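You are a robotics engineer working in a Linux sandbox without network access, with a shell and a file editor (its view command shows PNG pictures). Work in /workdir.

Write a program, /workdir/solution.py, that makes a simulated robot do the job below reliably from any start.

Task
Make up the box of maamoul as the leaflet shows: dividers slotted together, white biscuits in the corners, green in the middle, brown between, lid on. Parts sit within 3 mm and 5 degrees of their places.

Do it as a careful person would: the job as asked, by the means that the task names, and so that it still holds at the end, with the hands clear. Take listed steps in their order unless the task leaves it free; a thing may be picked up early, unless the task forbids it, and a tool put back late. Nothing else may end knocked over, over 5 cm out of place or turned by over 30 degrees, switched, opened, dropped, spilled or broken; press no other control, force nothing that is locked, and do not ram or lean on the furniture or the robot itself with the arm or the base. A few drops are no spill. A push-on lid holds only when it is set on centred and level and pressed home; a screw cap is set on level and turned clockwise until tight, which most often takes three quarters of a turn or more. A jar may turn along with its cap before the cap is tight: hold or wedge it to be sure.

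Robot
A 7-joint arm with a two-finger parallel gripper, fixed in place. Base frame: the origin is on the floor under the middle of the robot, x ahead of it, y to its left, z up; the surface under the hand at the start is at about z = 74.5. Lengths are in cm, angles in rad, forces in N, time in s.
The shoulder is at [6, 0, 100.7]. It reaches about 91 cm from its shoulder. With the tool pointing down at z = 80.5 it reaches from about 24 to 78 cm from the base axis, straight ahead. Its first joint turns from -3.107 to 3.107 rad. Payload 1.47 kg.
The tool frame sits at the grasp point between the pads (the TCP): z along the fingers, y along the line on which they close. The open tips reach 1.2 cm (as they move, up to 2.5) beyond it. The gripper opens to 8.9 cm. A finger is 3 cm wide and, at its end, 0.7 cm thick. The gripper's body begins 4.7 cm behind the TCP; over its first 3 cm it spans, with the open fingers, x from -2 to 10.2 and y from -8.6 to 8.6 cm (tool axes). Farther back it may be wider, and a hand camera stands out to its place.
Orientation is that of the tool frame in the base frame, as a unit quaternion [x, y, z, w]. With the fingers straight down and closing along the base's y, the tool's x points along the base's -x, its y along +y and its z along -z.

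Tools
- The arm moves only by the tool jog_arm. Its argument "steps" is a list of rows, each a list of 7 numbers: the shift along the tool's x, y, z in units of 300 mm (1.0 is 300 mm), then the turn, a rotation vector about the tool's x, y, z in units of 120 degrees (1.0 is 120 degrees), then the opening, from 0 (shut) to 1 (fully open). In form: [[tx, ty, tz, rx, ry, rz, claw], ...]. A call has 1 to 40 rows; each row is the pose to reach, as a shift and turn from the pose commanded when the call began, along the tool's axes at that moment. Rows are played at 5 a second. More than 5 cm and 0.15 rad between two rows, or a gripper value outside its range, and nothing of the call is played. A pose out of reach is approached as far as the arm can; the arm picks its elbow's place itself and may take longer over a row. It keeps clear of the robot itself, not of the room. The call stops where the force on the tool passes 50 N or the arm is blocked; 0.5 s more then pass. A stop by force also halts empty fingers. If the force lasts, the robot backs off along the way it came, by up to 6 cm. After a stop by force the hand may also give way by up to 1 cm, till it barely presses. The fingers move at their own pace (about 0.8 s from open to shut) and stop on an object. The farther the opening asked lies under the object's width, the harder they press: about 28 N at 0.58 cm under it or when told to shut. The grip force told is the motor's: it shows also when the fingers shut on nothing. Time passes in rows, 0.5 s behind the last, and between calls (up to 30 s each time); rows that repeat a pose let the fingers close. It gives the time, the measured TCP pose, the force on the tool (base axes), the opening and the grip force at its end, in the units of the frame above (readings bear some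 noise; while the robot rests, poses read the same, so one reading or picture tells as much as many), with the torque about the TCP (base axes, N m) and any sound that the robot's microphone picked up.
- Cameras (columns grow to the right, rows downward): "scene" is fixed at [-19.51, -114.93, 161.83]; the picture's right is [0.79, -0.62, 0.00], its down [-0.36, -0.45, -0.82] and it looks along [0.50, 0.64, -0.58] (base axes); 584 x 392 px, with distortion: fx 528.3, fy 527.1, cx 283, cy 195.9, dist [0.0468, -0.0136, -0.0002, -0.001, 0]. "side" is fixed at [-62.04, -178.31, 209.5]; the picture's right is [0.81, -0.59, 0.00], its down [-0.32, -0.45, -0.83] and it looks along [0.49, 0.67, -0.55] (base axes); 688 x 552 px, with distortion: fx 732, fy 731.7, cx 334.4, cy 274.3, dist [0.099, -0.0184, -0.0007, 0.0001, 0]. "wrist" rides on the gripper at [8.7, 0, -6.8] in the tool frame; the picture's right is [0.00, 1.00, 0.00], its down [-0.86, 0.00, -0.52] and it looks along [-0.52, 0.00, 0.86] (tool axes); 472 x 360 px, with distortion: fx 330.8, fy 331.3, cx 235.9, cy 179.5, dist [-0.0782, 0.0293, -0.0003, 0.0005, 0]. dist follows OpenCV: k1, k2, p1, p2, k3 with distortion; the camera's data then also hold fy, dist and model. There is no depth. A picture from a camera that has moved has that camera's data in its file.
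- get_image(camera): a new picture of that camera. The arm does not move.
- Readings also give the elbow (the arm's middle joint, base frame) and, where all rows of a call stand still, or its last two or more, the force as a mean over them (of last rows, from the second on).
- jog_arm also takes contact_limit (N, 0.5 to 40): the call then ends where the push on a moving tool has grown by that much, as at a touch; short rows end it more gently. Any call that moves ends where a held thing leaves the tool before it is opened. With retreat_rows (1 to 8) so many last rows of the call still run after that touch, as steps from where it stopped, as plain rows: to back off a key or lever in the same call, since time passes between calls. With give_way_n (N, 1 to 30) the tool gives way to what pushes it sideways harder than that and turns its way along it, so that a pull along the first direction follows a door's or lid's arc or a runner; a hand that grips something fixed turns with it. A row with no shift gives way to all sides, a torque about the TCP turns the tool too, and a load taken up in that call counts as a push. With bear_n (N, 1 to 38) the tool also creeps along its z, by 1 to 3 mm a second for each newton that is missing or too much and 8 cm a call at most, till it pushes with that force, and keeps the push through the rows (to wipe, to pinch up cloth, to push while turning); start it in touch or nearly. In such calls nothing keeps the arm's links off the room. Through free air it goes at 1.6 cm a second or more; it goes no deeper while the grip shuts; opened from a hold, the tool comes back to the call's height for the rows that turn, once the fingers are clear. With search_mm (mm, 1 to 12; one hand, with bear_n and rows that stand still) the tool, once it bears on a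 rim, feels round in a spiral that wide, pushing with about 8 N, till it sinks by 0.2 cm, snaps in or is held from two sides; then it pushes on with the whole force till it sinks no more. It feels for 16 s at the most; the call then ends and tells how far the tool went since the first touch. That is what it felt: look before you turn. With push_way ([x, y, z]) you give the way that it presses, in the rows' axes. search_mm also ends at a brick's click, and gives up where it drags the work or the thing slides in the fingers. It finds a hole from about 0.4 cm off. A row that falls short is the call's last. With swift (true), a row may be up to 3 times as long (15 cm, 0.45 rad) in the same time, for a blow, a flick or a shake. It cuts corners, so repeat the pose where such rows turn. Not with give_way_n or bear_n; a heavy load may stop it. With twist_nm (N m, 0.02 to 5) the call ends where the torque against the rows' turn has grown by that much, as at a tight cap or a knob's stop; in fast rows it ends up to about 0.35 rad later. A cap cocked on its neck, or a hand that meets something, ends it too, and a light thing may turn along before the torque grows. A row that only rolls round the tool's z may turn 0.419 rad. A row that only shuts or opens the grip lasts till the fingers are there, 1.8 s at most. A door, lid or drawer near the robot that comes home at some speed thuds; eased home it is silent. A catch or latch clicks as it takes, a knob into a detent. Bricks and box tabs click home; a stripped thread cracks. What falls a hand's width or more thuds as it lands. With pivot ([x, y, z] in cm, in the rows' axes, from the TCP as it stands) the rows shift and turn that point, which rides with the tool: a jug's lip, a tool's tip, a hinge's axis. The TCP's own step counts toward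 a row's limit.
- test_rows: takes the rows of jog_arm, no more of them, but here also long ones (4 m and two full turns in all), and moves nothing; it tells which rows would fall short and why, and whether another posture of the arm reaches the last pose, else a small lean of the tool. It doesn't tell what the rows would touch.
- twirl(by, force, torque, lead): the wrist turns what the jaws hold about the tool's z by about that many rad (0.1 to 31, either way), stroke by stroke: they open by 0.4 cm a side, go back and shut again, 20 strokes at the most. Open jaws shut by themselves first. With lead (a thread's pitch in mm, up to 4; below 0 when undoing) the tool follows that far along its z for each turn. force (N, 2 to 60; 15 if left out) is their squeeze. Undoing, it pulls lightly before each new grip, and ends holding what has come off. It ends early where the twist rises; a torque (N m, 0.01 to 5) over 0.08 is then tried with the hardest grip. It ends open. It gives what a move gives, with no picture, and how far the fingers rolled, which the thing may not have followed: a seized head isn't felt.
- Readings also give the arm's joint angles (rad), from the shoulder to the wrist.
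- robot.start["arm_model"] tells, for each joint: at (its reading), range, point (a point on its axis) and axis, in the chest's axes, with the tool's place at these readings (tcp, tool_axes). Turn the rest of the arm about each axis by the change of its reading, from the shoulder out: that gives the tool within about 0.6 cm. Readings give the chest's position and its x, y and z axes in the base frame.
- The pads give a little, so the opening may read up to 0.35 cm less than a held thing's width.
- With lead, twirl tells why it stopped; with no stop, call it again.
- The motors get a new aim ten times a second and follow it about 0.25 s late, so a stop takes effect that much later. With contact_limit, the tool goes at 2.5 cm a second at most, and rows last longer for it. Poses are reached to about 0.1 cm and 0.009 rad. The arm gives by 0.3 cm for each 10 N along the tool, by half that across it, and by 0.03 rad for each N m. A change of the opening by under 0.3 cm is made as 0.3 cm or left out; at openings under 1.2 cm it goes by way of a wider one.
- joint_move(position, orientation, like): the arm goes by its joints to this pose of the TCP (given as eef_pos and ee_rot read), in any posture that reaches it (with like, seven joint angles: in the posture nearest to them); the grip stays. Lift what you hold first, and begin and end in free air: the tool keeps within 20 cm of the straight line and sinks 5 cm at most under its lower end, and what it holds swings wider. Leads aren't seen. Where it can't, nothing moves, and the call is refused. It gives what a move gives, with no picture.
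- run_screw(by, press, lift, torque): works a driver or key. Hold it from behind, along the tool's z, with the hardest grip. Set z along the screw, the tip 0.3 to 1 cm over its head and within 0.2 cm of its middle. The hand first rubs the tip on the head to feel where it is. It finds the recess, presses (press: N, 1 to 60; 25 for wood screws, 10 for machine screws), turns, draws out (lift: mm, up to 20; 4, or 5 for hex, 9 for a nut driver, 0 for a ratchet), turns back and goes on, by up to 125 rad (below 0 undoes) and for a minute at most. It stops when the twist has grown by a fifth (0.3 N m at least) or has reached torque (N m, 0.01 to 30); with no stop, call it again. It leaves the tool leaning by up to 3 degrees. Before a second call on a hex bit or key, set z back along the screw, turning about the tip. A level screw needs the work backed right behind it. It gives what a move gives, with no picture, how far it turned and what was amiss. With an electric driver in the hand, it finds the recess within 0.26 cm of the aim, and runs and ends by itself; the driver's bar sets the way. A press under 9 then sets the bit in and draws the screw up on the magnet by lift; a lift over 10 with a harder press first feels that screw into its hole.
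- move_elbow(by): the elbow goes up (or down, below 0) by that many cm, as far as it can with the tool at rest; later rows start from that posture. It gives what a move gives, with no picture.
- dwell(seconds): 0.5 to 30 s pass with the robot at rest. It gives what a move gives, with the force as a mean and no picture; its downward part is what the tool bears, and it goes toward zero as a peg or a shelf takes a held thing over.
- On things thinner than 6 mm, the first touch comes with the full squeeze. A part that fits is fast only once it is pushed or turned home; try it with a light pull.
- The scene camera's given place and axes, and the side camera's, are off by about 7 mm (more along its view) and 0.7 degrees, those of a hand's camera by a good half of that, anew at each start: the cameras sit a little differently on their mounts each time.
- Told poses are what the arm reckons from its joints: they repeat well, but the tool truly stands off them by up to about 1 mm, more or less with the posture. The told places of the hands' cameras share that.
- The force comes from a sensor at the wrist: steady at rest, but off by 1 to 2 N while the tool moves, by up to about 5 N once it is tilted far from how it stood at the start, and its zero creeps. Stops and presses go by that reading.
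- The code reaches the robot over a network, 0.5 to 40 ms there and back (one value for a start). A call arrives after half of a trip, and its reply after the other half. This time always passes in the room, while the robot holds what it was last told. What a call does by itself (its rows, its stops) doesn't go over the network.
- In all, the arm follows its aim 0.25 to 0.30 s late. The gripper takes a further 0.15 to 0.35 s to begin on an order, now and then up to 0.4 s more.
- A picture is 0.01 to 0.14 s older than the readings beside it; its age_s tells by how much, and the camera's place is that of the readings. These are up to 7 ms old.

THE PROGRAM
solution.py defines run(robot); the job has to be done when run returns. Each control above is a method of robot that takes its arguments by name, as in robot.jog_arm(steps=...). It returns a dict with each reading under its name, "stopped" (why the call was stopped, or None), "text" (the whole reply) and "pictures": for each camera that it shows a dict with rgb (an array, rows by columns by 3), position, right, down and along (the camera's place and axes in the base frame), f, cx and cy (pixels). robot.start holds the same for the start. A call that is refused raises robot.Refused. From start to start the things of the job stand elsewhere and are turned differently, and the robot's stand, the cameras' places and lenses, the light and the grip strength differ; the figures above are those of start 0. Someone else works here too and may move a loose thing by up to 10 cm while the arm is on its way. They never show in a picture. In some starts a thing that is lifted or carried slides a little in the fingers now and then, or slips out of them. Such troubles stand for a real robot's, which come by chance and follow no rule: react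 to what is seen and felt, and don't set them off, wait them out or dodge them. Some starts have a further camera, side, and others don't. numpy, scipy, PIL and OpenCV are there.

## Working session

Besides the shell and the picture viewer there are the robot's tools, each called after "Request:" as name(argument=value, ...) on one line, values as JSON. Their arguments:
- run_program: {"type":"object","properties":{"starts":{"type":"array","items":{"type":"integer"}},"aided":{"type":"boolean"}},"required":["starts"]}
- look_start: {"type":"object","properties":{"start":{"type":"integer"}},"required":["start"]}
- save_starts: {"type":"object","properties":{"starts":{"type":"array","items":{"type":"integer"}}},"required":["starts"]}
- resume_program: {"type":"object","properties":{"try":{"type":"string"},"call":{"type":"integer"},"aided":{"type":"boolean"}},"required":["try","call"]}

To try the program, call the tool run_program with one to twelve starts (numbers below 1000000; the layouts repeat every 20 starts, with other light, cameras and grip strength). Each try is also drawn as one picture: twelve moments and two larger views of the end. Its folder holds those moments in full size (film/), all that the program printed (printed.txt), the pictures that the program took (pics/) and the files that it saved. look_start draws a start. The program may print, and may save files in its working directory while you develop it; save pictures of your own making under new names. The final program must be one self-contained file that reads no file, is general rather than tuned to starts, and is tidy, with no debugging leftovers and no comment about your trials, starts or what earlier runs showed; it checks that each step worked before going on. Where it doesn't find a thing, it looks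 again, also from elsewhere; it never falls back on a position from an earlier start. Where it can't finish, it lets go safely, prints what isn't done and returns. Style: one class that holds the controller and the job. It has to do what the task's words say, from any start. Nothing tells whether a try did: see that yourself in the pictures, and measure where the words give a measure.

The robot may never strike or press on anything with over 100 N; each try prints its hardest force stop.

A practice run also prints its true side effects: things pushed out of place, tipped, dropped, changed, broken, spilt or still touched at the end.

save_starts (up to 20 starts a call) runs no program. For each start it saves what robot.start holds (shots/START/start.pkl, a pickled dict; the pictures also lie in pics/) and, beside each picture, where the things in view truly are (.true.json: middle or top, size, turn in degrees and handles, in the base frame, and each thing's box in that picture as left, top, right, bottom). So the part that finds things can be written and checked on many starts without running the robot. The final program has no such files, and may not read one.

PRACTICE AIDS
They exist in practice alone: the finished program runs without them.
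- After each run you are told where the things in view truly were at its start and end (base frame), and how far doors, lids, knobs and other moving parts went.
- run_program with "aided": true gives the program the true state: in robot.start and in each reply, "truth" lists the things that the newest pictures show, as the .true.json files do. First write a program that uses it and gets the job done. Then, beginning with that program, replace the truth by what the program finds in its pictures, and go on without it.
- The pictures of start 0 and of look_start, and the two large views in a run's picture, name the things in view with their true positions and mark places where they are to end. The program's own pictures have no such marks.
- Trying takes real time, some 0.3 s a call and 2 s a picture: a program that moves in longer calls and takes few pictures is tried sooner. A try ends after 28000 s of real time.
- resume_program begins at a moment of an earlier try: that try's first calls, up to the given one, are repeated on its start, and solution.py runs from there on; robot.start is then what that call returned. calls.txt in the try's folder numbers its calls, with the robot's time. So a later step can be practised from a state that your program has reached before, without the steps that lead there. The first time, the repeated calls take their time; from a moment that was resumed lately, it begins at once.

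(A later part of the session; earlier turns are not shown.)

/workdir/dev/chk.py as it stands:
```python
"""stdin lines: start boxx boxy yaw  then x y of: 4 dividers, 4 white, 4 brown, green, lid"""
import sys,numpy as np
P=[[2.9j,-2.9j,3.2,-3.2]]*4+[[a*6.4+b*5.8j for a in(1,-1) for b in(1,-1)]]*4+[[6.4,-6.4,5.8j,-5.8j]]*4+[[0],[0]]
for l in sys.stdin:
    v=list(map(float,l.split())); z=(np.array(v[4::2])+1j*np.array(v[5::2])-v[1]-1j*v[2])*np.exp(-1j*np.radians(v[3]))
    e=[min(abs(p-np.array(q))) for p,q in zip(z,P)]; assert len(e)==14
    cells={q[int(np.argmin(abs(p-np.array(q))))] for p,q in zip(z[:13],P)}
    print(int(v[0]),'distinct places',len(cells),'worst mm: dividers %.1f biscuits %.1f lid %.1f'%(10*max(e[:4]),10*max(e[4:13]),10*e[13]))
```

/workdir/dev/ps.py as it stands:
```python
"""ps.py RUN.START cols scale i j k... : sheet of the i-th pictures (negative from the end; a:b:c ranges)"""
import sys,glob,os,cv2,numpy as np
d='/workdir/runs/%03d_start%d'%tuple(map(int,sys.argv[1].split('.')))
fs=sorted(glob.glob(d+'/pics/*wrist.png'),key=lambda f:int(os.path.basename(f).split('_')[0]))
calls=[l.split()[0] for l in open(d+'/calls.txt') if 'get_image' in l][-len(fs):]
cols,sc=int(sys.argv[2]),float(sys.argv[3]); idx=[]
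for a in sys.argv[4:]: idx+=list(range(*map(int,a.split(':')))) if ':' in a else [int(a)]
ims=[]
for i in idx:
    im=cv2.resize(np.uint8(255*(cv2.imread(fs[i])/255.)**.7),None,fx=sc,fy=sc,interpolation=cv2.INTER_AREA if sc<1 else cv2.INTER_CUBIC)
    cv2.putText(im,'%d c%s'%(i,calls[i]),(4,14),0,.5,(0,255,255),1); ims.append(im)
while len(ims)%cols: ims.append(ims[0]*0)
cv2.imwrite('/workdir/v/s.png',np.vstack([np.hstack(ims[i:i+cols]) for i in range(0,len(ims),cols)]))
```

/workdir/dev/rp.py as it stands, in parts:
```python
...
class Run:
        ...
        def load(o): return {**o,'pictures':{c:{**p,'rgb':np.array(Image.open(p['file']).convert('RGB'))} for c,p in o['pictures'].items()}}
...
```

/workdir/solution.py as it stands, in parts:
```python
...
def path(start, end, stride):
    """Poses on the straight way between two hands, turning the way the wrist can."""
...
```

Request:
run_program(starts=[134,135,136,137,138,139,140,141,142,143])

```text
start 134: the program ran to its end; ended at 666 s after 332 calls; force stops 0; side effects: none; picture: runs/039_start134/film.png
truly, at the start (base frame, cm): inlaid box middle [51.9, 6.7, 76.8], turned -92.0 degrees; long divider middle [49.5, 29.9, 76.3], turned 0.0 degrees; short divider middle [47.9, -11.2, 76.3], turned -5.0 degrees; long divider middle [49.5, 25.1, 76.3], turned 0.0 degrees; short divider middle [47.5, -15.8, 76.3], turned -5.0 degrees; walnut maamoul middle [42.1, 48.1, 76.3], turned -90.0 degrees; walnut maamoul middle [42.1, 42.1, 76.3], turned -53.0 degrees; walnut maamoul middle [49.6, 48.1, 76.3], turned -16.0 degrees; walnut maamoul middle [58.6, 48.2, 76.3], turned 12.0 degrees; date maamoul middle [43.0, 35.2, 76.0], turned -138.0 degrees; date maamoul middle [49.6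, 42.1, 76.0], turned -53.0 degrees; date maamoul middle [49.6, 36.1, 76.0], turned -16.0 degrees; date maamoul middle [57.1, 42.1, 76.0], turned 21.0 degrees; pistachio maamoul middle [57.1, 36.1, 76.1], turned -90.0 degrees; inlaid box lid middle [46.4, -28.3, 76.6], turned -5.0 degrees
truly, at the end (base frame, cm): inlaid box middle [52.0, 6.9, 76.8], turned -92.0 degrees; long divider middle [49.1, 6.9, 76.4], turned 88.0 degrees; short divider middle [52.1, 10.1, 76.4], turned -2.0 degrees; long divider middle [54.9, 6.7, 76.4], turned 88.0 degrees; short divider middle [51.9, 3.7, 76.4], turned -2.0 degrees; walnut maamoul middle [57.5, 0.3, 76.4], turned 178.0 degrees; walnut maamoul middle [45.9, 0.7, 76.4], turned -70.0 degrees; walnut maamoul middle [57.9, 13.0, 76.4], turned -29.0 degrees; walnut maamoul middle [46.5, 13.4, 76.4], turned -77.0 degrees; date maamoul middle [51.7, 0.4, 76.1], turned 86.0 degrees; date maamoul middle [57.8, 6.7, 76.1], turned -100.0 degrees; date maamoul middle [46.2, 7.1, 76.1], turned -57.0 degrees; date maamoul middle [52.2, 13.3, 76.1], turned 74.0 degrees; pistachio maamoul middle [52.0, 6.8, 76.2], turned -129.0 degrees; inlaid box lid middle [52.0, 6.9, 80.1], turned 88.0 degrees
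The box is made up.

start 135: the program ran to its end; ended at 643 s after 332 calls; force stops 0; side effects: none; picture: runs/039_start135/film.png
truly, at the start (base frame, cm): inlaid box middle [54.1, 29.1, 76.8], turned -38.0 degrees; long divider middle [34.5, 41.1, 76.3], turned 46.0 degrees; short divider middle [63.1, 13.3, 76.3], turned 44.0 degrees; long divider middle [38.0, 37.8, 76.3], turned 46.0 degrees; short divider middle [66.4, 10.0, 76.3], turned 44.0 degrees; walnut maamoul middle [16.2, 48.4, 76.3], turned -44.0 degrees; walnut maamoul middle [20.5, 44.2, 76.3], turned -7.0 degrees; walnut maamoul middle [21.4, 53.8, 76.3], turned 30.0 degrees; walnut maamoul middle [26.6, 59.2, 76.3], turned 67.0 degrees; date maamoul middle [24.9, 40.0, 76.0], turned -44.0 degrees; date maamoul middle [25.7, 49.6, 76.0], turned -7.0 degrees; date maamoul middle [30.1, 45.4, 76.0], turned 30.0 degrees; date maamoul middle [30.9, 55.0, 76.0], turned 67.0 degrees; pistachio maamoul middle [35.3, 50.8, 76.1], turned -44.0 degrees; inlaid box lid middle [75.1, 1.0, 76.6], turned 44.0 degrees; divider tray middle [71.6, 4.6, 75.1], turned -46.0 degrees
truly, at the end (base frame, cm): inlaid box middle [54.3, 29.1, 76.8], turned -38.0 degrees; long divider middle [52.6, 26.8, 76.4], turned -38.0 degrees; short divider middle [56.9, 27.2, 76.4], turned 52.0 degrees; long divider middle [56.1, 31.4, 76.4], turned -38.0 degrees; short divider middle [51.8, 31.1, 76.4], turned 52.0 degrees; walnut maamoul middle [53.0, 37.6, 76.4], turned -32.0 degrees; walnut maamoul middle [62.9, 29.8, 76.4], turned -90.0 degrees; walnut maamoul middle [55.9, 20.6, 76.4], turned 45.0 degrees; date maamoul middle [59.4, 25.2, 76.1], turned -143.0 degrees; date maamoul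 middle [57.9, 33.8, 76.1], turned -26.0 degrees; date maamoul middle [50.8, 24.5, 76.1], turned 20.0 degrees; date maamoul middle [49.4, 33.1, 76.1], turned 95.0 degrees; pistachio maamoul middle [54.4, 29.1, 76.2], turned -97.0 degrees; inlaid box lid middle [54.4, 29.2, 80.1], turned 142.0 degrees; maamoul tray middle [29.5, 46.0, 75.1], turned -44.0 degrees
The box is made up.

start 136: the program ran to its end; ended at 663 s after 338 calls; force stops 0; side effects: none; picture: runs/039_start136/film.png
truly, at the start (base frame, cm): inlaid box middle [49.5, -11.2, 76.8], turned -83.0 degrees; long divider middle [49.5, 10.2, 76.3], turned 0.0 degrees; short divider middle [45.9, -28.9, 76.3], turned 2.0 degrees; long divider middle [49.5, 5.4, 76.3], turned 0.0 degrees; short divider middle [46.1, -33.5, 76.3], turned 2.0 degrees; walnut maamoul middle [42.0, 28.4, 76.3], turned -90.0 degrees; walnut maamoul middle [42.0, 22.4, 76.3], turned -53.0 degrees; walnut maamoul middle [49.5, 28.4, 76.3], turned -16.0 degrees; walnut maamoul middle [57.0, 28.4, 76.3], turned 21.0 degrees; date maamoul middle [42.0, 16.4, 76.0], turned -90.0 degrees; date maamoul middle [49.5, 22.4, 76.0], turned -53.0 degrees; date maamoul middle [49.5, 16.4, 76.0], turned -16.0 degrees; date maamoul middle [57.0, 22.4, 76.0], turned 21.0 degrees; pistachio maamoul middle [57.0, 16.4, 76.1], turned -90.0 degrees; inlaid box lid middle [46.6, -46.1, 76.6], turned 2.0 degrees; maamoul tray middle [49.5, 17.2, 75.1], turned -90.0 degrees
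truly, at the end (base frame, cm): inlaid box middle [49.6, -11.2, 76.8], turned -84.0 degrees; long divider middle [46.7, -11.5, 76.4], turned -84.0 degrees; short divider middle [49.9, -14.4, 76.4], turned 6.0 degrees; long divider middle [52.4, -10.9, 76.4], turned -84.0 degrees; short divider middle [49.3, -8.1, 76.4], turned 6.0 degrees; walnut maamoul middle [55.9, -17.0, 76.4], turned -170.0 degrees; walnut maamoul middle [44.4, -18.3, 76.4], turned -40.0 degrees; walnut maamoul middle [54.6, -4.1, 76.4], turned -25.0 degrees; walnut maamoul middle [43.1, -5.4, 76.4], turned -113.0 degrees; date maamoul middle [50.2, -17.6, 76.1], turned 163.0 degrees; date maamoul middle [43.7, -11.8, 76.1], turned -86.0 degrees; date maamoul middle [55.3, -10.7, 76.1], turned -39.0 degrees; date maamoul middle [48.9, -4.9, 76.1], turned 21.0 degrees; pistachio maamoul middle [49.5, -11.3, 76.2], turned -170.0 degrees; inlaid box lid middle [49.6, -11.2, 80.1], turned 96.0 degrees; maamoul box leaflet middle [75.7, -4.7, 87.8], turned -91.0 degrees
The box is made up.

start 137: the program ran to its end; ended at 684 s after 345 calls; force stops 0; side effects: none; picture: runs/039_start137/film.png
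truly, at the start (base frame, cm): inlaid box middle [50.7, -21.9, 76.8], turned -88.0 degrees; long divider middle [49.5, 0.2, 76.3], turned 0.0 degrees; short divider middle [48.4, -41.1, 76.3], turned -4.0 degrees; long divider middle [49.5, -4.6, 76.3], turned 0.0 degrees; short divider middle [48.1, -45.7, 76.3], turned -4.0 degrees; walnut maamoul middle [42.0, 18.4, 76.3], turned -90.0 degrees; walnut maamoul middle [42.0, 12.4, 76.3], turned -53.0 degrees; walnut maamoul middle [49.5, 18.4, 76.3], turned -16.0 degrees; walnut maamoul middle [57.0, 18.4, 76.3], turned 21.0 degrees; date maamoul middle [40.4, 4.6, 76.0], turned 131.0 degrees; date maamoul middle [49.5, 12.4, 76.0], turned -53.0 degrees; date maamoul middle [49.5, 6.4, 76.0], turned -16.0 degrees; date maamoul middle [57.0, 12.4, 76.0], turned 21.0 degrees; pistachio maamoul middle [57.0, 6.4, 76.1], turned -90.0 degrees; inlaid box lid middle [47.2, -58.3, 76.6], turned -4.0 degrees; balcony door left sash middle [63.9, 39.1, 110.7], slid to 0.0 (shut 0.0, open 60.0)
truly, at the end (base frame, cm): inlaid box middle [50.8, -21.9, 76.8], turned -88.0 degrees; long divider middle [48.0, -22.0, 76.4], turned -88.0 degrees; short divider middle [51.0, -25.1, 76.4], turned 2.0 degrees; long divider middle [53.8, -21.8, 76.4], turned -88.0 degrees; short divider middle [50.7, -18.7, 76.4], turned 2.0 degrees; walnut maamoul middle [56.5, -15.3, 76.4], turned -76.0 degrees; walnut maamoul middle [56.9, -28.1, 76.4], turned -109.0 degrees; walnut maamoul middle [45.4, -28.6, 76.4], turned 0.0 degrees; walnut maamoul middle [44.9, -15.7, 76.4], turned 51.0 degrees; date maamoul middle [51.2, -28.3, 76.1], turned 25.0 degrees; date maamoul middle [56.7, -21.7, 76.1], turned -76.0 degrees; date maamoul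 middle [45.1, -22.1, 76.1], turned -21.0 degrees; date maamoul middle [50.6, -15.5, 76.1], turned 45.0 degrees; pistachio maamoul middle [50.9, -21.9, 76.2], turned -153.0 degrees; inlaid box lid middle [50.9, -21.9, 80.1], turned 92.0 degrees; maamoul tray middle [49.5, 7.2, 75.1], turned -90.0 degrees
truly, parts that move: balcony door left sash slides from 0 (shut) to 600 (open) mm: 0 at the start, 0 to 0 on the way, 0 at the end
Trouble with a brown biscuit: the brown biscuit is not where it was
The box is made up.

start 138: the program ran to its end; ended at 633 s after 323 calls; force stops 0; side effects: none; picture: runs/039_start138/film.png
truly, at the start (base frame, cm): inlaid box middle [47.6, 5.1, 76.8], turned -83.0 degrees; long divider middle [48.4, 30.4, 76.3], turned -2.0 degrees; short divider middle [49.0, -13.0, 76.3], turned 1.0 degrees; long divider middle [48.3, 25.6, 76.3], turned -2.0 degrees; short divider middle [49.1, -17.6, 76.3], turned 1.0 degrees; walnut maamoul middle [41.4, 48.8, 76.3], turned -92.0 degrees; walnut maamoul middle [41.3, 42.8, 76.3], turned -55.0 degrees; walnut maamoul middle [48.9, 48.6, 76.3], turned -18.0 degrees; walnut maamoul middle [56.4, 48.4, 76.3], turned 19.0 degrees; date maamoul middle [41.1, 36.9, 76.0], turned -92.0 degrees; date maamoul middle [48.8, 42.6, 76.0], turned -55.0 degrees; date maamoul middle [48.6, 36.6, 76.0], turned -18.0 degrees; date maamoul middle [56.3, 42.4, 76.0], turned 19.0 degrees; pistachio maamoul middle [56.1, 36.4, 76.1], turned -92.0 degrees; inlaid box lid middle [49.3, -30.2, 76.6], turned 1.0 degrees; maamoul tray middle [48.6, 37.4, 75.1], turned -92.0 degrees
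truly, at the end (base frame, cm): inlaid box middle [47.8, 5.1, 76.8], turned -83.0 degrees; long divider middle [44.9, 4.8, 76.4], turned 97.0 degrees; short divider middle [48.1, 1.9, 76.4], turned 7.0 degrees; long divider middle [50.7, 5.4, 76.4], turned 97.0 degrees; short divider middle [47.4, 8.3, 76.4], turned 7.0 degrees; walnut maamoul middle [54.2, -0.5, 76.4], turned -175.0 degrees; walnut maamoul middle [52.8, 12.2, 76.4], turned -61.0 degrees; walnut maamoul middle [42.8, -1.9, 76.4], turned -37.0 degrees; walnut maamoul middle [41.3, 10.8, 76.4], turned -118.0 degrees; date maamoul middle [48.5, -1.2, 76.1], turned 142.0 degrees; date maamoul middle [53.5, 5.8, 76.1], turned -102.0 degrees; date maamoul middle [42.0, 4.5, 76.1], turned -58.0 degrees; date maamoul middle [47.1, 11.5, 76.1], turned 14.0 degrees; pistachio maamoul middle [47.8, 5.1, 76.2], turned 173.0 degrees; inlaid box lid middle [47.8, 5.1, 80.1], turned 97.0 degrees; maamoul box leaflet middle [76.5, 6.8, 87.8], turned -90.0 degrees
The box is made up.

start 139: the program ran to its end; ended at 656 s after 349 calls; force stops 0; side effects: none; picture: runs/039_start139/film.png
truly, at the start (base frame, cm): inlaid box middle [54.5, -18.3, 76.8], turned -92.0 degrees; long divider middle [49.5, 5.2, 76.3], turned 0.0 degrees; short divider middle [45.6, -34.4, 76.3], turned -3.0 degrees; long divider middle [49.5, 0.4, 76.3], turned 0.0 degrees; short divider middle [45.4, -39.0, 76.3], turned -3.0 degrees; walnut maamoul middle [42.0, 23.4, 76.3], turned -90.0 degrees; walnut maamoul middle [42.0, 17.4, 76.3], turned -53.0 degrees; walnut maamoul middle [49.5, 23.4, 76.3], turned -16.0 degrees; walnut maamoul middle [57.0, 23.4, 76.3], turned 21.0 degrees; date maamoul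 middle [42.0, 11.4, 76.0], turned -90.0 degrees; date maamoul middle [49.5, 17.4, 76.0], turned -53.0 degrees; date maamoul middle [49.5, 11.4, 76.0], turned -16.0 degrees; date maamoul middle [57.0, 17.4, 76.0], turned 21.0 degrees; pistachio maamoul middle [57.0, 11.4, 76.1], turned -90.0 degrees; inlaid box lid middle [44.9, -51.6, 76.6], turned -3.0 degrees; maamoul tray middle [49.5, 12.2, 75.1], turned -90.0 degrees
truly, at the end (base frame, cm): inlaid box middle [54.4, -18.3, 76.8], turned -91.0 degrees; long divider middle [51.6, -18.2, 76.4], turned -91.0 degrees; short divider middle [54.4, -21.4, 76.4], turned -1.0 degrees; long divider middle [57.4, -18.3, 76.4], turned -91.0 degrees; short divider middle [54.5, -15.1, 76.4], turned -1.0 degrees; walnut maamoul middle [60.3, -12.0, 76.4], turned -88.0 degrees; walnut maamoul middle [60.0, -24.7, 76.4], turned -143.0 degrees; walnut maamoul middle [48.5, -24.5, 76.4], turned -8.0 degrees; walnut maamoul middle [48.8, -11.8, 76.4], turned -37.0 degrees; date maamoul middle [48.6, -18.1, 76.1], turned -105.0 degrees; date maamoul middle [60.3, -18.3, 76.1], turned -77.0 degrees; date maamoul middle [54.3, -24.6, 76.1], turned -105.0 degrees; date maamoul middle [54.5, -11.8, 76.1], turned 74.0 degrees; pistachio maamoul middle [54.4, -18.2, 76.2], turned -107.0 degrees; inlaid box lid middle [54.5, -18.2, 80.1], turned 89.0 degrees; maamoul tray middle [49.5, 12.2, 75.1], turned -90.0 degrees
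The box is made up.

start 140: the program ran to its end; ended at 668 s after 340 calls; force stops 0; side effects: none; picture: runs/039_start140/film.png
truly, at the start (base frame, cm): inlaid box middle [47.3, -21.8, 76.8], turned -90.0 degrees; long divider middle [48.4, 0.3, 76.3], turned 1.0 degrees; short divider middle [47.1, -41.5, 76.3], turned -8.0 degrees; long divider middle [48.5, -4.5, 76.3], turned 1.0 degrees; short divider middle [46.5, -46.0, 76.3], turned -8.0 degrees; walnut maamoul middle [40.6, 18.4, 76.3], turned -89.0 degrees; walnut maamoul middle [40.7, 12.4, 76.3], turned -52.0 degrees; walnut maamoul middle [48.1, 18.5, 76.3], turned -15.0 degrees; walnut maamoul middle [55.6, 18.6, 76.3], turned 22.0 degrees; date maamoul middle [40.8, 6.4, 76.0], turned -89.0 degrees; date maamoul middle [48.2, 12.5, 76.0], turned -52.0 degrees; date maamoul middle [47.0, 5.3, 76.0], turned -123.0 degrees; date maamoul middle [55.7, 12.6, 76.0], turned 22.0 degrees; pistachio maamoul middle [56.7, 4.8, 76.1], turned -99.0 degrees; inlaid box lid middle [44.8, -58.5, 76.6], turned -8.0 degrees; maamoul box leaflet middle [76.2, -16.6, 87.8], turned -94.0 degrees
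truly, at the end (base frame, cm): inlaid box middle [47.3, -21.6, 76.8], turned -90.0 degrees; long divider middle [44.5, -21.6, 76.4], turned -90.0 degrees; short divider middle [47.3, -24.8, 76.4], turned 0.0 degrees; long divider middle [50.2, -21.6, 76.4], turned -90.0 degrees; short divider middle [47.4, -18.4, 76.4], turned 0.0 degrees; walnut maamoul middle [53.1, -27.9, 76.4], turned -176.0 degrees; walnut maamoul middle [41.5, -27.9, 76.4], turned -36.0 degrees; walnut maamoul middle [53.2, -15.1, 76.4], turned -25.0 degrees; walnut maamoul middle [41.6, -15.1, 76.4], turned -121.0 degrees; date maamoul middle [47.4, -28.0, 76.1], turned 167.0 degrees; date maamoul middle [53.2, -21.6, 76.1], turned -70.0 degrees; date maamoul middle [41.6, -21.5, 76.1], turned -133.0 degrees; date maamoul middle [47.4, -15.1, 76.1], turned 43.0 degrees; pistachio maamoul middle [47.3, -21.5, 76.2], turned -172.0 degrees; inlaid box lid middle [47.4, -21.5, 80.1], turned 90.0 degrees; maamoul tray middle [48.3, 7.4, 75.1], turned -89.0 degrees
The box is made up.

start 141: the program ran to its end; ended at 686 s after 347 calls; force stops 0; side effects: none; picture: runs/039_start141/film.png
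truly, at the start (base frame, cm): inlaid box middle [53.1, -8.1, 76.8], turned -90.0 degrees; long divider middle [48.0, 14.8, 76.3], turned -2.0 degrees; short divider middle [42.9, -26.4, 76.3], turned 9.0 degrees; long divider middle [47.8, 10.0, 76.3], turned -2.0 degrees; short divider middle [43.6, -30.9, 76.3], turned 9.0 degrees; walnut maamoul middle [41.2, 33.3, 76.3], turned -92.0 degrees; walnut maamoul middle [41.0, 27.3, 76.3], turned -55.0 degrees; walnut maamoul middle [48.7, 33.0, 76.3], turned -18.0 degrees; walnut maamoul middle [56.2, 32.7, 76.3], turned 19.0 degrees; date maamoul middle [40.7, 21.3, 76.0], turned -92.0 degrees; date maamoul middle [48.5, 27.0, 76.0], turned -55.0 degrees; date maamoul middle [48.2, 21.0, 76.0], turned -18.0 degrees; date maamoul middle [56.0, 26.7, 76.0], turned 19.0 degrees; pistachio maamoul middle [55.7, 20.7, 76.1], turned -92.0 degrees; inlaid box lid middle [45.7, -43.3, 76.6], turned 9.0 degrees; divider tray middle [44.9, -38.4, 75.1], turned -81.0 degrees
truly, at the end (base frame, cm): inlaid box middle [53.2, -7.9, 76.8], turned -91.0 degrees; long divider middle [50.3, -7.8, 76.4], turned -91.0 degrees; short divider middle [53.1, -11.1, 76.4], turned -1.0 degrees; long divider middle [56.1, -7.9, 76.4], turned -91.0 degrees; short divider middle [53.3, -4.7, 76.4], turned -1.0 degrees; walnut maamoul middle [58.9, -14.4, 76.4], turned -174.0 degrees; walnut maamoul middle [47.3, -14.2, 76.4], turned -59.0 degrees; walnut maamoul middle [59.2, -1.7, 76.4], turned -26.0 degrees; walnut maamoul middle [47.5, -1.4, 76.4], turned -37.0 degrees; date maamoul middle [53.0, -14.3, 76.1], turned 142.0 degrees; date maamoul middle [59.0, -8.1, 76.1], turned -90.0 degrees; date maamoul middle [53.3, -1.5, 76.1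], turned 43.0 degrees; date maamoul middle [47.4, -7.8, 76.1], turned -15.0 degrees; pistachio maamoul middle [53.2, -7.9, 76.2], turned -116.0 degrees; inlaid box lid middle [53.2, -8.0, 80.1], turned 89.0 degrees
The box is made up.

start 142: the program ran to its end; ended at 665 s after 339 calls; force stops 0; side effects: none; picture: runs/039_start142/film.png
truly, at the start (base frame, cm): inlaid box middle [45.0, 29.0, 76.8], turned -41.0 degrees; long divider middle [31.3, 45.8, 76.3], turned 45.0 degrees; short divider middle [60.7, 15.5, 76.3], turned 44.0 degrees; long divider middle [34.7, 42.4, 76.3], turned 45.0 degrees; short divider middle [63.9, 12.2, 76.3], turned 44.0 degrees; walnut maamoul middle [13.1, 53.3, 76.3], turned -45.0 degrees; walnut maamoul middle [17.4, 49.1, 76.3], turned -8.0 degrees; walnut maamoul middle [18.4, 58.6, 76.3], turned 29.0 degrees; walnut maamoul middle [23.7, 63.9, 76.3], turned 66.0 degrees; date maamoul middle [21.6, 44.8, 76.0], turned -45.0 degrees; date maamoul middle [22.7, 54.4, 76.0], turned -8.0 degrees; date maamoul middle [26.9, 49.2, 76.0], turned 46.0 degrees; date maamoul middle [28.0, 59.7, 76.0], turned 66.0 degrees; pistachio maamoul middle [32.2, 55.4, 76.1], turned -45.0 degrees; inlaid box lid middle [71.3, 3.2, 76.6], turned -138.0 degrees; maamoul tray middle [26.4, 50.7, 75.1], turned -45.0 degrees
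truly, at the end (base frame, cm): inlaid box middle [45.2, 28.9, 76.8], turned -41.0 degrees; long divider middle [43.2, 26.7, 76.4], turned -41.0 degrees; short divider middle [47.6, 26.8, 76.4], turned 49.0 degrees; long divider middle [47.1, 31.1, 76.4], turned -41.0 degrees; short divider middle [42.8, 31.0, 76.4], turned 49.0 degrees; walnut maamoul middle [53.7, 29.0, 76.4], turned -126.0 degrees; walnut maamoul middle [44.1, 37.5, 76.4], turned -18.0 degrees; walnut maamoul middle [46.1, 20.3, 76.4], turned 13.0 degrees; walnut maamoul middle [36.6, 28.7, 76.4], turned -69.0 degrees; date maamoul middle [50.0, 24.7, 76.1], turned -156.0 degrees; date maamoul middle [49.0, 33.4, 76.1], turned -50.0 degrees; date maamoul middle [41.3, 24.6, 76.1], turned 17.0 degrees; date maamoul middle [40.3, 33.2, 76.1], turned 64.0 degrees; pistachio maamoul middle [45.1, 28.9, 76.2], turned -135.0 degrees; inlaid box lid middle [45.2, 28.9, 80.1], turned -41.0 degrees
The box is made up.

start 143: the program ran to its end; ended at 670 s after 343 calls; force stops 0; side effects: none; picture: runs/039_start143/film.png
truly, at the start (base frame, cm): inlaid box middle [47.4, 6.6, 76.8], turned -109.0 degrees; long divider middle [49.5, 30.2, 76.3], turned 0.0 degrees; short divider middle [45.9, -12.9, 76.3], turned 5.0 degrees; long divider middle [49.5, 25.4, 76.3], turned 0.0 degrees; short divider middle [46.3, -17.5, 76.3], turned 5.0 degrees; walnut maamoul middle [42.0, 48.4, 76.3], turned -90.0 degrees; walnut maamoul middle [42.0, 42.4, 76.3], turned -53.0 degrees; walnut maamoul middle [49.5, 48.4, 76.3], turned -16.0 degrees; walnut maamoul middle [57.0, 48.4, 76.3], turned 21.0 degrees; date maamoul middle [42.0, 36.4, 76.0], turned -90.0 degrees; date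 maamoul middle [49.5, 42.4, 76.0], turned -53.0 degrees; date maamoul middle [49.5, 36.4, 76.0], turned -16.0 degrees; date maamoul middle [57.0, 42.4, 76.0], turned 21.0 degrees; pistachio maamoul middle [57.0, 36.4, 76.1], turned -90.0 degrees; inlaid box lid middle [47.4, -30.0, 76.6], turned 5.0 degrees; maamoul tray middle [49.5, 37.2, 75.1], turned -90.0 degrees
truly, at the end (base frame, cm): inlaid box middle [47.3, 6.5, 76.8], turned -110.0 degrees; long divider middle [44.5, 7.5, 76.4], turned 70.0 degrees; short divider middle [46.2, 3.5, 76.4], turned -20.0 degrees; long divider middle [50.0, 5.6, 76.4], turned 70.0 degrees; short divider middle [48.3, 9.6, 76.4], turned -20.0 degrees; walnut maamoul middle [50.6, -1.5, 76.4], turned 161.0 degrees; walnut maamoul middle [39.6, 2.5, 76.4], turned -88.0 degrees; walnut maamoul middle [54.9, 10.6, 76.4], turned -48.0 degrees; walnut maamoul middle [44.0, 14.5, 76.4], turned -134.0 degrees; date maamoul middle [45.1, 0.5, 76.1], turned 116.0 degrees; date maamoul middle [41.8, 8.5, 76.1], turned -119.0 degrees; date maamoul middle [49.4, 12.6, 76.1], turned 15.0 degrees; date maamoul middle [52.8, 4.6, 76.1], turned -35.0 degrees; pistachio maamoul middle [47.3, 6.5, 76.2], turned -146.0 degrees; inlaid box lid middle [47.3, 6.6, 80.1], turned 70.0 degrees
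Trouble with a white biscuit: the white biscuit is not where it was
The box is made up.
```

```bash
cd /workdir && python3 dev/chk.py <<'E'
134 52.0 6.9 -92 49.1 6.9 52.1 10.1 54.9 6.7 51.9 3.7 57.5 0.3 45.9 0.7 57.9 13.0 46.5 13.4 51.7 0.4 57.8 6.7 46.2 7.1 52.2 13.3 52.0 6.8 52.0 6.9
135 54.3 29.1 -38 52.6 26.8 56.9 27.2 56.1 31.4 51.8 31.1 53.0 37.6 62.9 29.8 55.9 20.6 55.9 20.6 59.4 25.2 57.9 33.8 50.8 24.5 49.4 33.1 54.4 29.1 54.4 29.2
136 49.6 -11.2 -84 46.7 -11.5 49.9 -14.4 52.4 -10.9 49.3 -8.1 55.9 -17.0 44.4 -18.3 54.6 -4.1 43.1 -5.4 50.2 -17.6 43.7 -11.8 55.3 -10.7 48.9 -4.9 49.5 -11.3 49.6 -11.2
137 50.8 -21.9 -88 48.0 -22.0 51.0 -25.1 53.8 -21.8 50.7 -18.7 56.5 -15.3 56.9 -28.1 45.4 -28.6 44.9 -15.7 51.2 -28.3 56.7 -21.7 45.1 -22.1 50.6 -15.5 50.9 -21.9 50.9 -21.9
138 47.8 5.1 -83 44.9 4.8 48.1 1.9 50.7 5.4 47.4 8.3 54.2 -0.5 52.8 12.2 42.8 -1.9 41.3 10.8 48.5 -1.2 53.5 5.8 42.0 4.5 47.1 11.5 47.8 5.1 47.8 5.1
139 54.4 -18.3 -91 51.6 -18.2 54.4 -21.4 57.4 -18.3 54.5 -15.1 60.3 -12.0 60.0 -24.7 48.5 -24.5 48.8 -11.8 48.6 -18.1 60.3 -18.3 54.3 -24.6 54.5 -11.8 54.4 -18.2 54.5 -18.2
140 47.3 -21.6 -90 44.5 -21.6 47.3 -24.8 50.2 -21.6 47.4 -18.4 53.1 -27.9 41.5 -27.9 53.2 -15.1 41.6 -15.1 47.4 -28.0 53.2 -21.6 41.6 -21.5 47.4 -15.1 47.3 -21.5 47.4 -21.5
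141 53.2 -7.9 -91 50.3 -7.8 53.1 -11.1 56.1 -7.9 53.3 -4.7 58.9 -14.4 47.3 -14.2 59.2 -1.7 47.5 -1.4 53.0 -14.3 59.0 -8.1 53.3 -1.5 47.4 -7.8 53.2 -7.9 53.2 -8.0
142 45.2 28.9 -41 43.2 26.7 47.6 26.8 47.1 31.1 42.8 31.0 53.7 29.0 44.1 37.5 46.1 20.3 36.6 28.7 50.0 24.7 49.0 33.4 41.3 24.6 40.3 33.2 45.1 28.9 45.2 28.9
143 47.3 6.5 -110 44.5 7.5 46.2 3.5 50.0 5.6 48.3 9.6 50.6 -1.5 39.6 2.5 54.9 10.6 44.0 14.5 45.1 0.5 41.8 8.5 49.4 12.6 52.8 4.6 47.3 6.5 47.3 6.6
E
python3 dev/ps.py 39.135 4 0.75 -12:0; ls runs/039_start135 runs/039_start135/film
```

```text
134 distinct places 13 worst mm: dividers 1.0 biscuits 1.5 lid 0.0
135 distinct places 12 worst mm: dividers 1.1 biscuits 1.7 lid 1.4
136 distinct places 13 worst mm: dividers 0.9 biscuits 1.6 lid 0.0
137 distinct places 13 worst mm: dividers 1.0 biscuits 2.0 lid 1.0
138 distinct places 13 worst mm: dividers 0.9 biscuits 1.4 lid 0.0
139 distinct places 13 worst mm: dividers 1.1 biscuits 1.4 lid 1.4
140 distinct places 13 worst mm: dividers 1.0 biscuits 1.4 lid 1.4
141 distinct places 13 worst mm: dividers 0.5 biscuits 1.3 lid 1.0
142 distinct places 13 worst mm: dividers 1.0 biscuits 1.6 lid 0.0
143 distinct places 13 worst mm: dividers 1.3 biscuits 1.2 lid 1.0
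runs/039_start135:
calls.txt
film
film.png
pics
printed.txt
solution.py

runs/039_start135/film:
00_0s.png
01_21s.png
02_44s.png
03_83s.png
04_111s.png
05_144s.png
06_188s.png
07_239s.png
08_298s.png
09_417s.png
10_521s.png
11_643s.png
```

View /workdir/v/s.png

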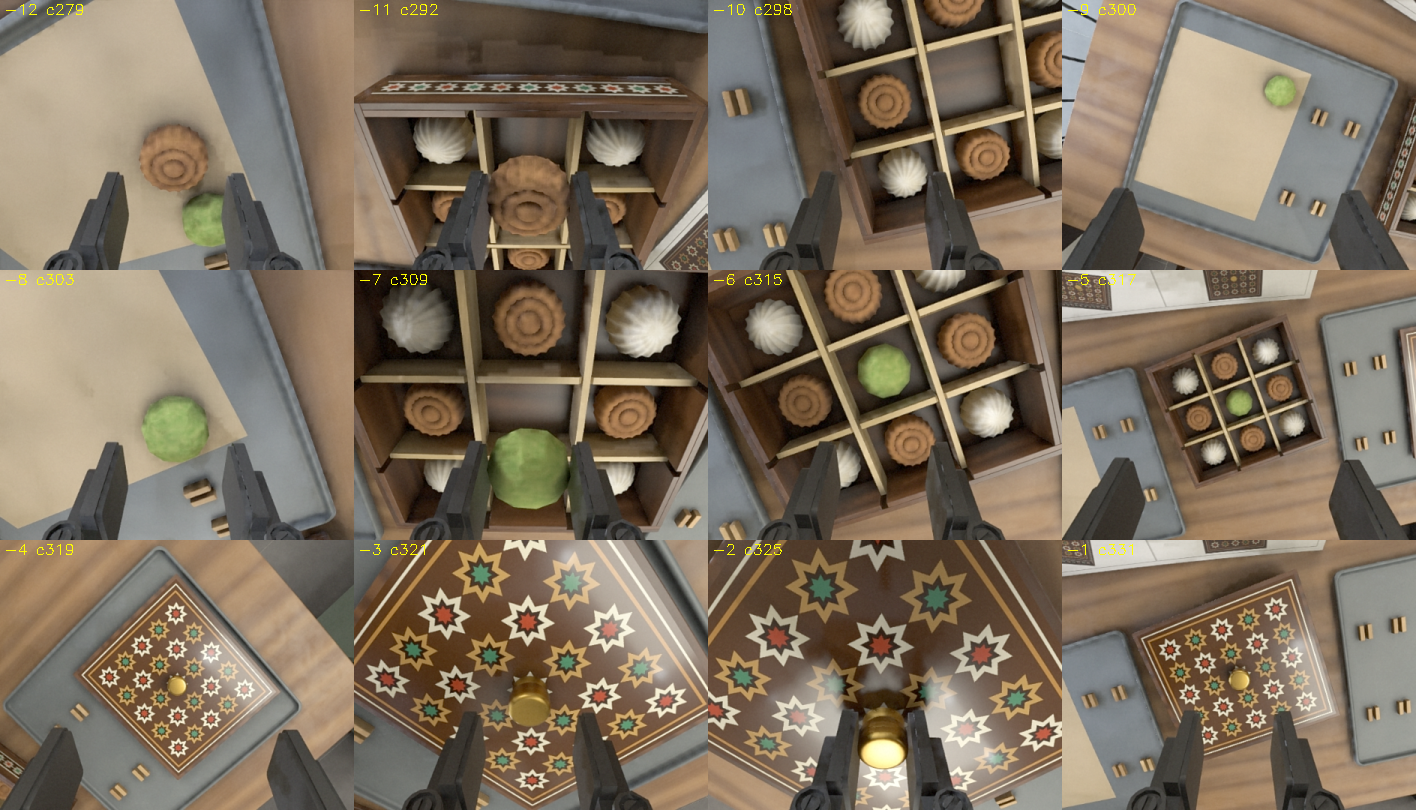

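View /workdir/runs/039_start135/film.png

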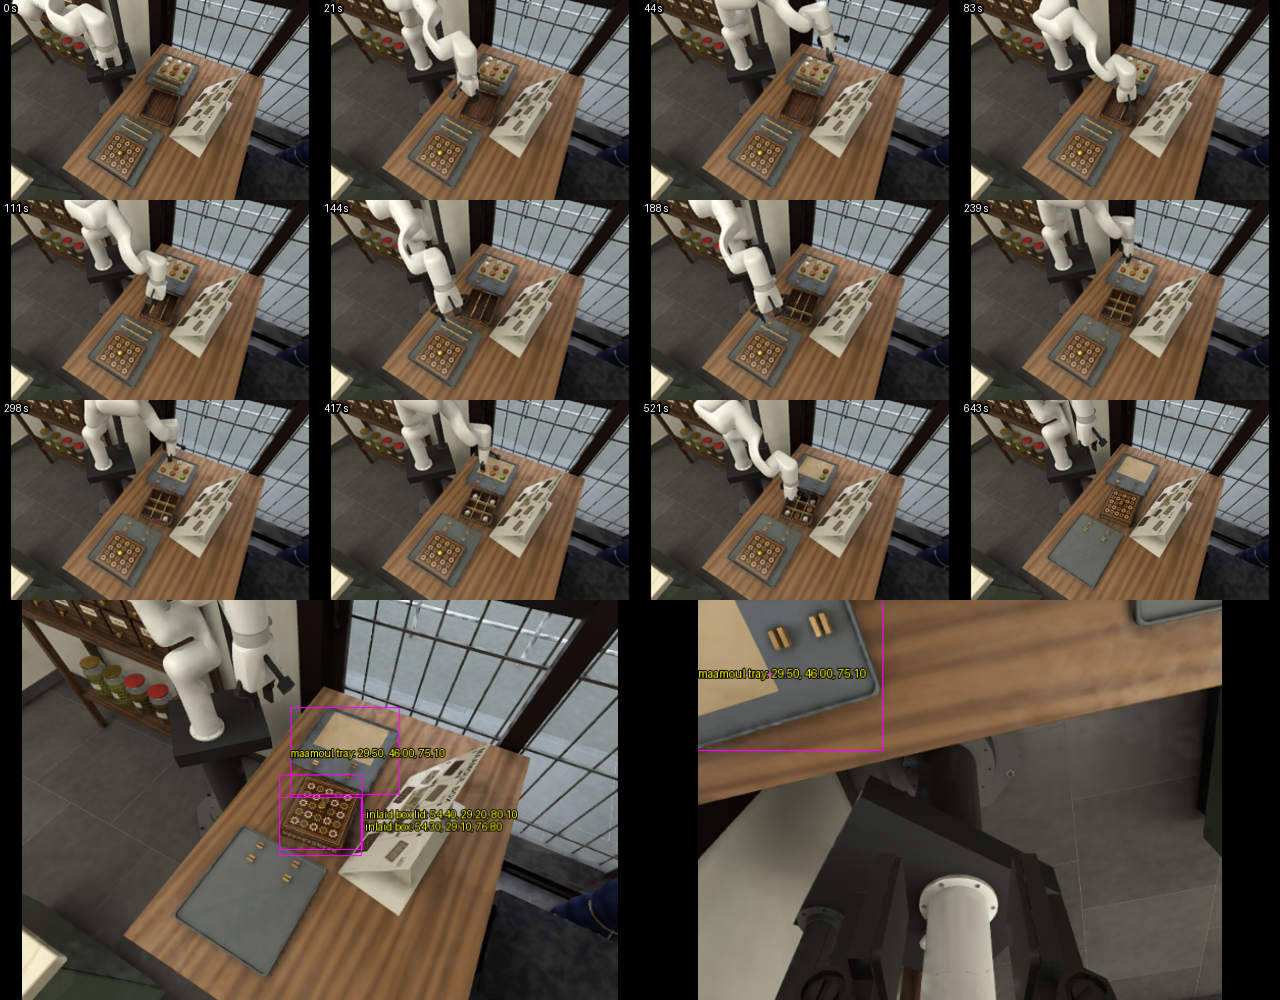

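```bash
cd /workdir && python3 - <<'E'
import glob,os,json,cv2,numpy as np
d='runs/039_start135'
fs=sorted(glob.glob(d+'/pics/*wrist.png'),key=lambda f:int(os.path.basename(f).split('_')[0]))
f=fs[-5]; print(f); j=json.load(open(f[:-4]+'.json')); print(j)
im=cv2.imread(f); hsv=cv2.cvtColor(im,cv2.COLOR_BGR2HSV)
m=((hsv[...,1]<70)&(hsv[...,2]>70)).astype(np.uint8)
m=cv2.morphologyEx(m,cv2.MORPH_OPEN,np.ones((5,5)))
n,lab,st,c=cv2.connectedComponentsWithStats(m)
K=np.array([[j['f'],0,j['cx']],[0,j.get('fy',j['f']),j['cy']],[0,0,1]]) if 'f' in j else None
pts=[]
for k in range(1,n):
    if 450<st[k,4]<1500 and abs(st[k,2]-st[k,3])<10:
        u=cv2.undistortPoints(c[k].reshape(1,1,2),K,np.array(j['dist']))[0,0]
        r=u[0]*np.array(j['right'])+u[1]*np.array(j['down'])+np.array(j['along']); p=np.array(j['position'])
        q=p+r*(76.4-p[2])/r[2]; pts.append(q[0]+1j*q[1]); print(st[k],q.round(2))
pts=np.array(pts); tr=np.array([53+37.6j,62.9+29.8j,55.9+20.6j])
i=[int(np.argmin(abs(pts-t))) for t in tr]
a=np.linalg.lstsq(np.c_[pts[i],np.ones(3)],tr,rcond=None)[0]
z=((pts*a[0]+a[1])-(54.3+29.1j))*np.exp(1j*np.radians(38)); print(z.round(2))
E
cat runs/039_start135/printed.txt; wc -l solution.py; grep -nE "open\(|imwrite|imread|pickle|truth|np\.(save|load)|TODO|debug|start [0-9]" solution.py; python3 -m pyflakes solution.py 2>&1 | head; grep -nE "^(class|def|import|from) " solution.py
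```

```text
runs/039_start135/pics/363_wrist.png
{'position': [58.69, 31.72, 112.95], 'right': [0.5169, -0.856, 0.0003], 'down': [-0.8468, -0.5113, 0.1469], 'along': [-0.1255, -0.0761, -0.9891], 'f': 330.8, 'cx': 235.9, 'cy': 179.5, 'fy': 331.3, 'dist': [-0.0782, 0.0293, -0.0003, 0.0005, 0], 'model': 'radial', 'age_s': 0.09}
[260  93  28  32 725] [62.91 29.45 76.4 ]
[150 136  31  29 697] [52.87 37.26 76.4 ]
[297 194  26  27 572] [55.73 20.16 76.4 ]
[189 233  29  26 606] [45.54 28.17 76.4 ]
[ 6.37+5.91j -6.24+5.86j  6.45-5.73j -6.4 -5.72j]
The box is made up.
1318 solution.py
python3.13: No module named pyflakes
6:from contextlib import suppress
7:from types import SimpleNamespace
9:import cv2
10:import numpy as np
11:from numpy.linalg import inv, norm
12:from scipy import fft
13:from scipy.spatial.transform import Rotation
28:def step(x=0.0, y=0.0, z=0.0, rx=0.0, ry=0.0, rz=0.0):
36:def raised(pose, by):
40:def apply(pose, points):
44:def yaw_of(pose):
48:def turn_of(pose):
52:def tilt_of(pose):
56:def apart(a, b):
61:def wrap(angle, period=2 * np.pi):
65:def unit(vectors):
69:def varied(record, **changes):
73:def hidden(eye, points, blocks):
85:def edge_shape(lines, blocks, thin=False, **more):
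101:def polygon(corners, count, sign=0):
105:def rectangle(x, y, z, count, sign=0):
109:def circle(radius, z, count):
114:def box_shape():
135:def face_shape(end, slot, slots_up):
146:def divider_shape(name, length, slot, slots_up):
171:def lid_shape():
187:def biscuit_shape(name, heights, radii, **more):
196:def with_parts(box, parts):
210:def outline(shape, eye):
242:def make_view(picture):
253:def screened(view, pose, shape):
258:def project(view, points, camera=None):
268:def in_sight(view, points, margin=3):
278:def colours(view, pixels):
284:def tint_of(rgb):
289:def has_colour(rgb, shape):
293:def visible_edges(view, shape, pose, margin=3):
311:def nearest_edges(view, pixels, normals, signs, reach, by_tint=False):
329:def fit(views, shape, pose, play, reaches=(6, 4, 2, 2), mount_play=(0,) * 6):
368:def agreement(view, shape, pose):
389:def skin_match(view, shape, pose):
396:def is_fluted(view, pose):
405:def is_ringed(view, pose):
412:def shows(view, shape, pose):
419:def from_above(view, centre, span, cell):
428:def guesses(view, shape, centre, span, count, cell=0.2):
459:def is_whole(view, shape, pose):
466:def sightings(view, shape, centre, span):
481:def lying(views, face, centre, table):
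495:def tumbled(views, shape, middle):
528:def tip_reach(opening):
532:def lowest_point(hand, opening):
537:def finger_blocks(opening):
544:def colour_balance(view, hand, opening):
553:def bearing(pose):
557:def twist(hand):
562:def stretch(hand):
568:def facing(place, turn=0.0):
573:def least_twisted(pose, hand_on_thing=np.eye(4)):
578:def leaned(tips, opening):
584:def within_reach(hand, limit=MOST_STRETCH):
591:def viewpoint(place, distance, lean):
596:def path(start, end, stride):
607:class MaamoulPacker:
1317:def run(robot):
```

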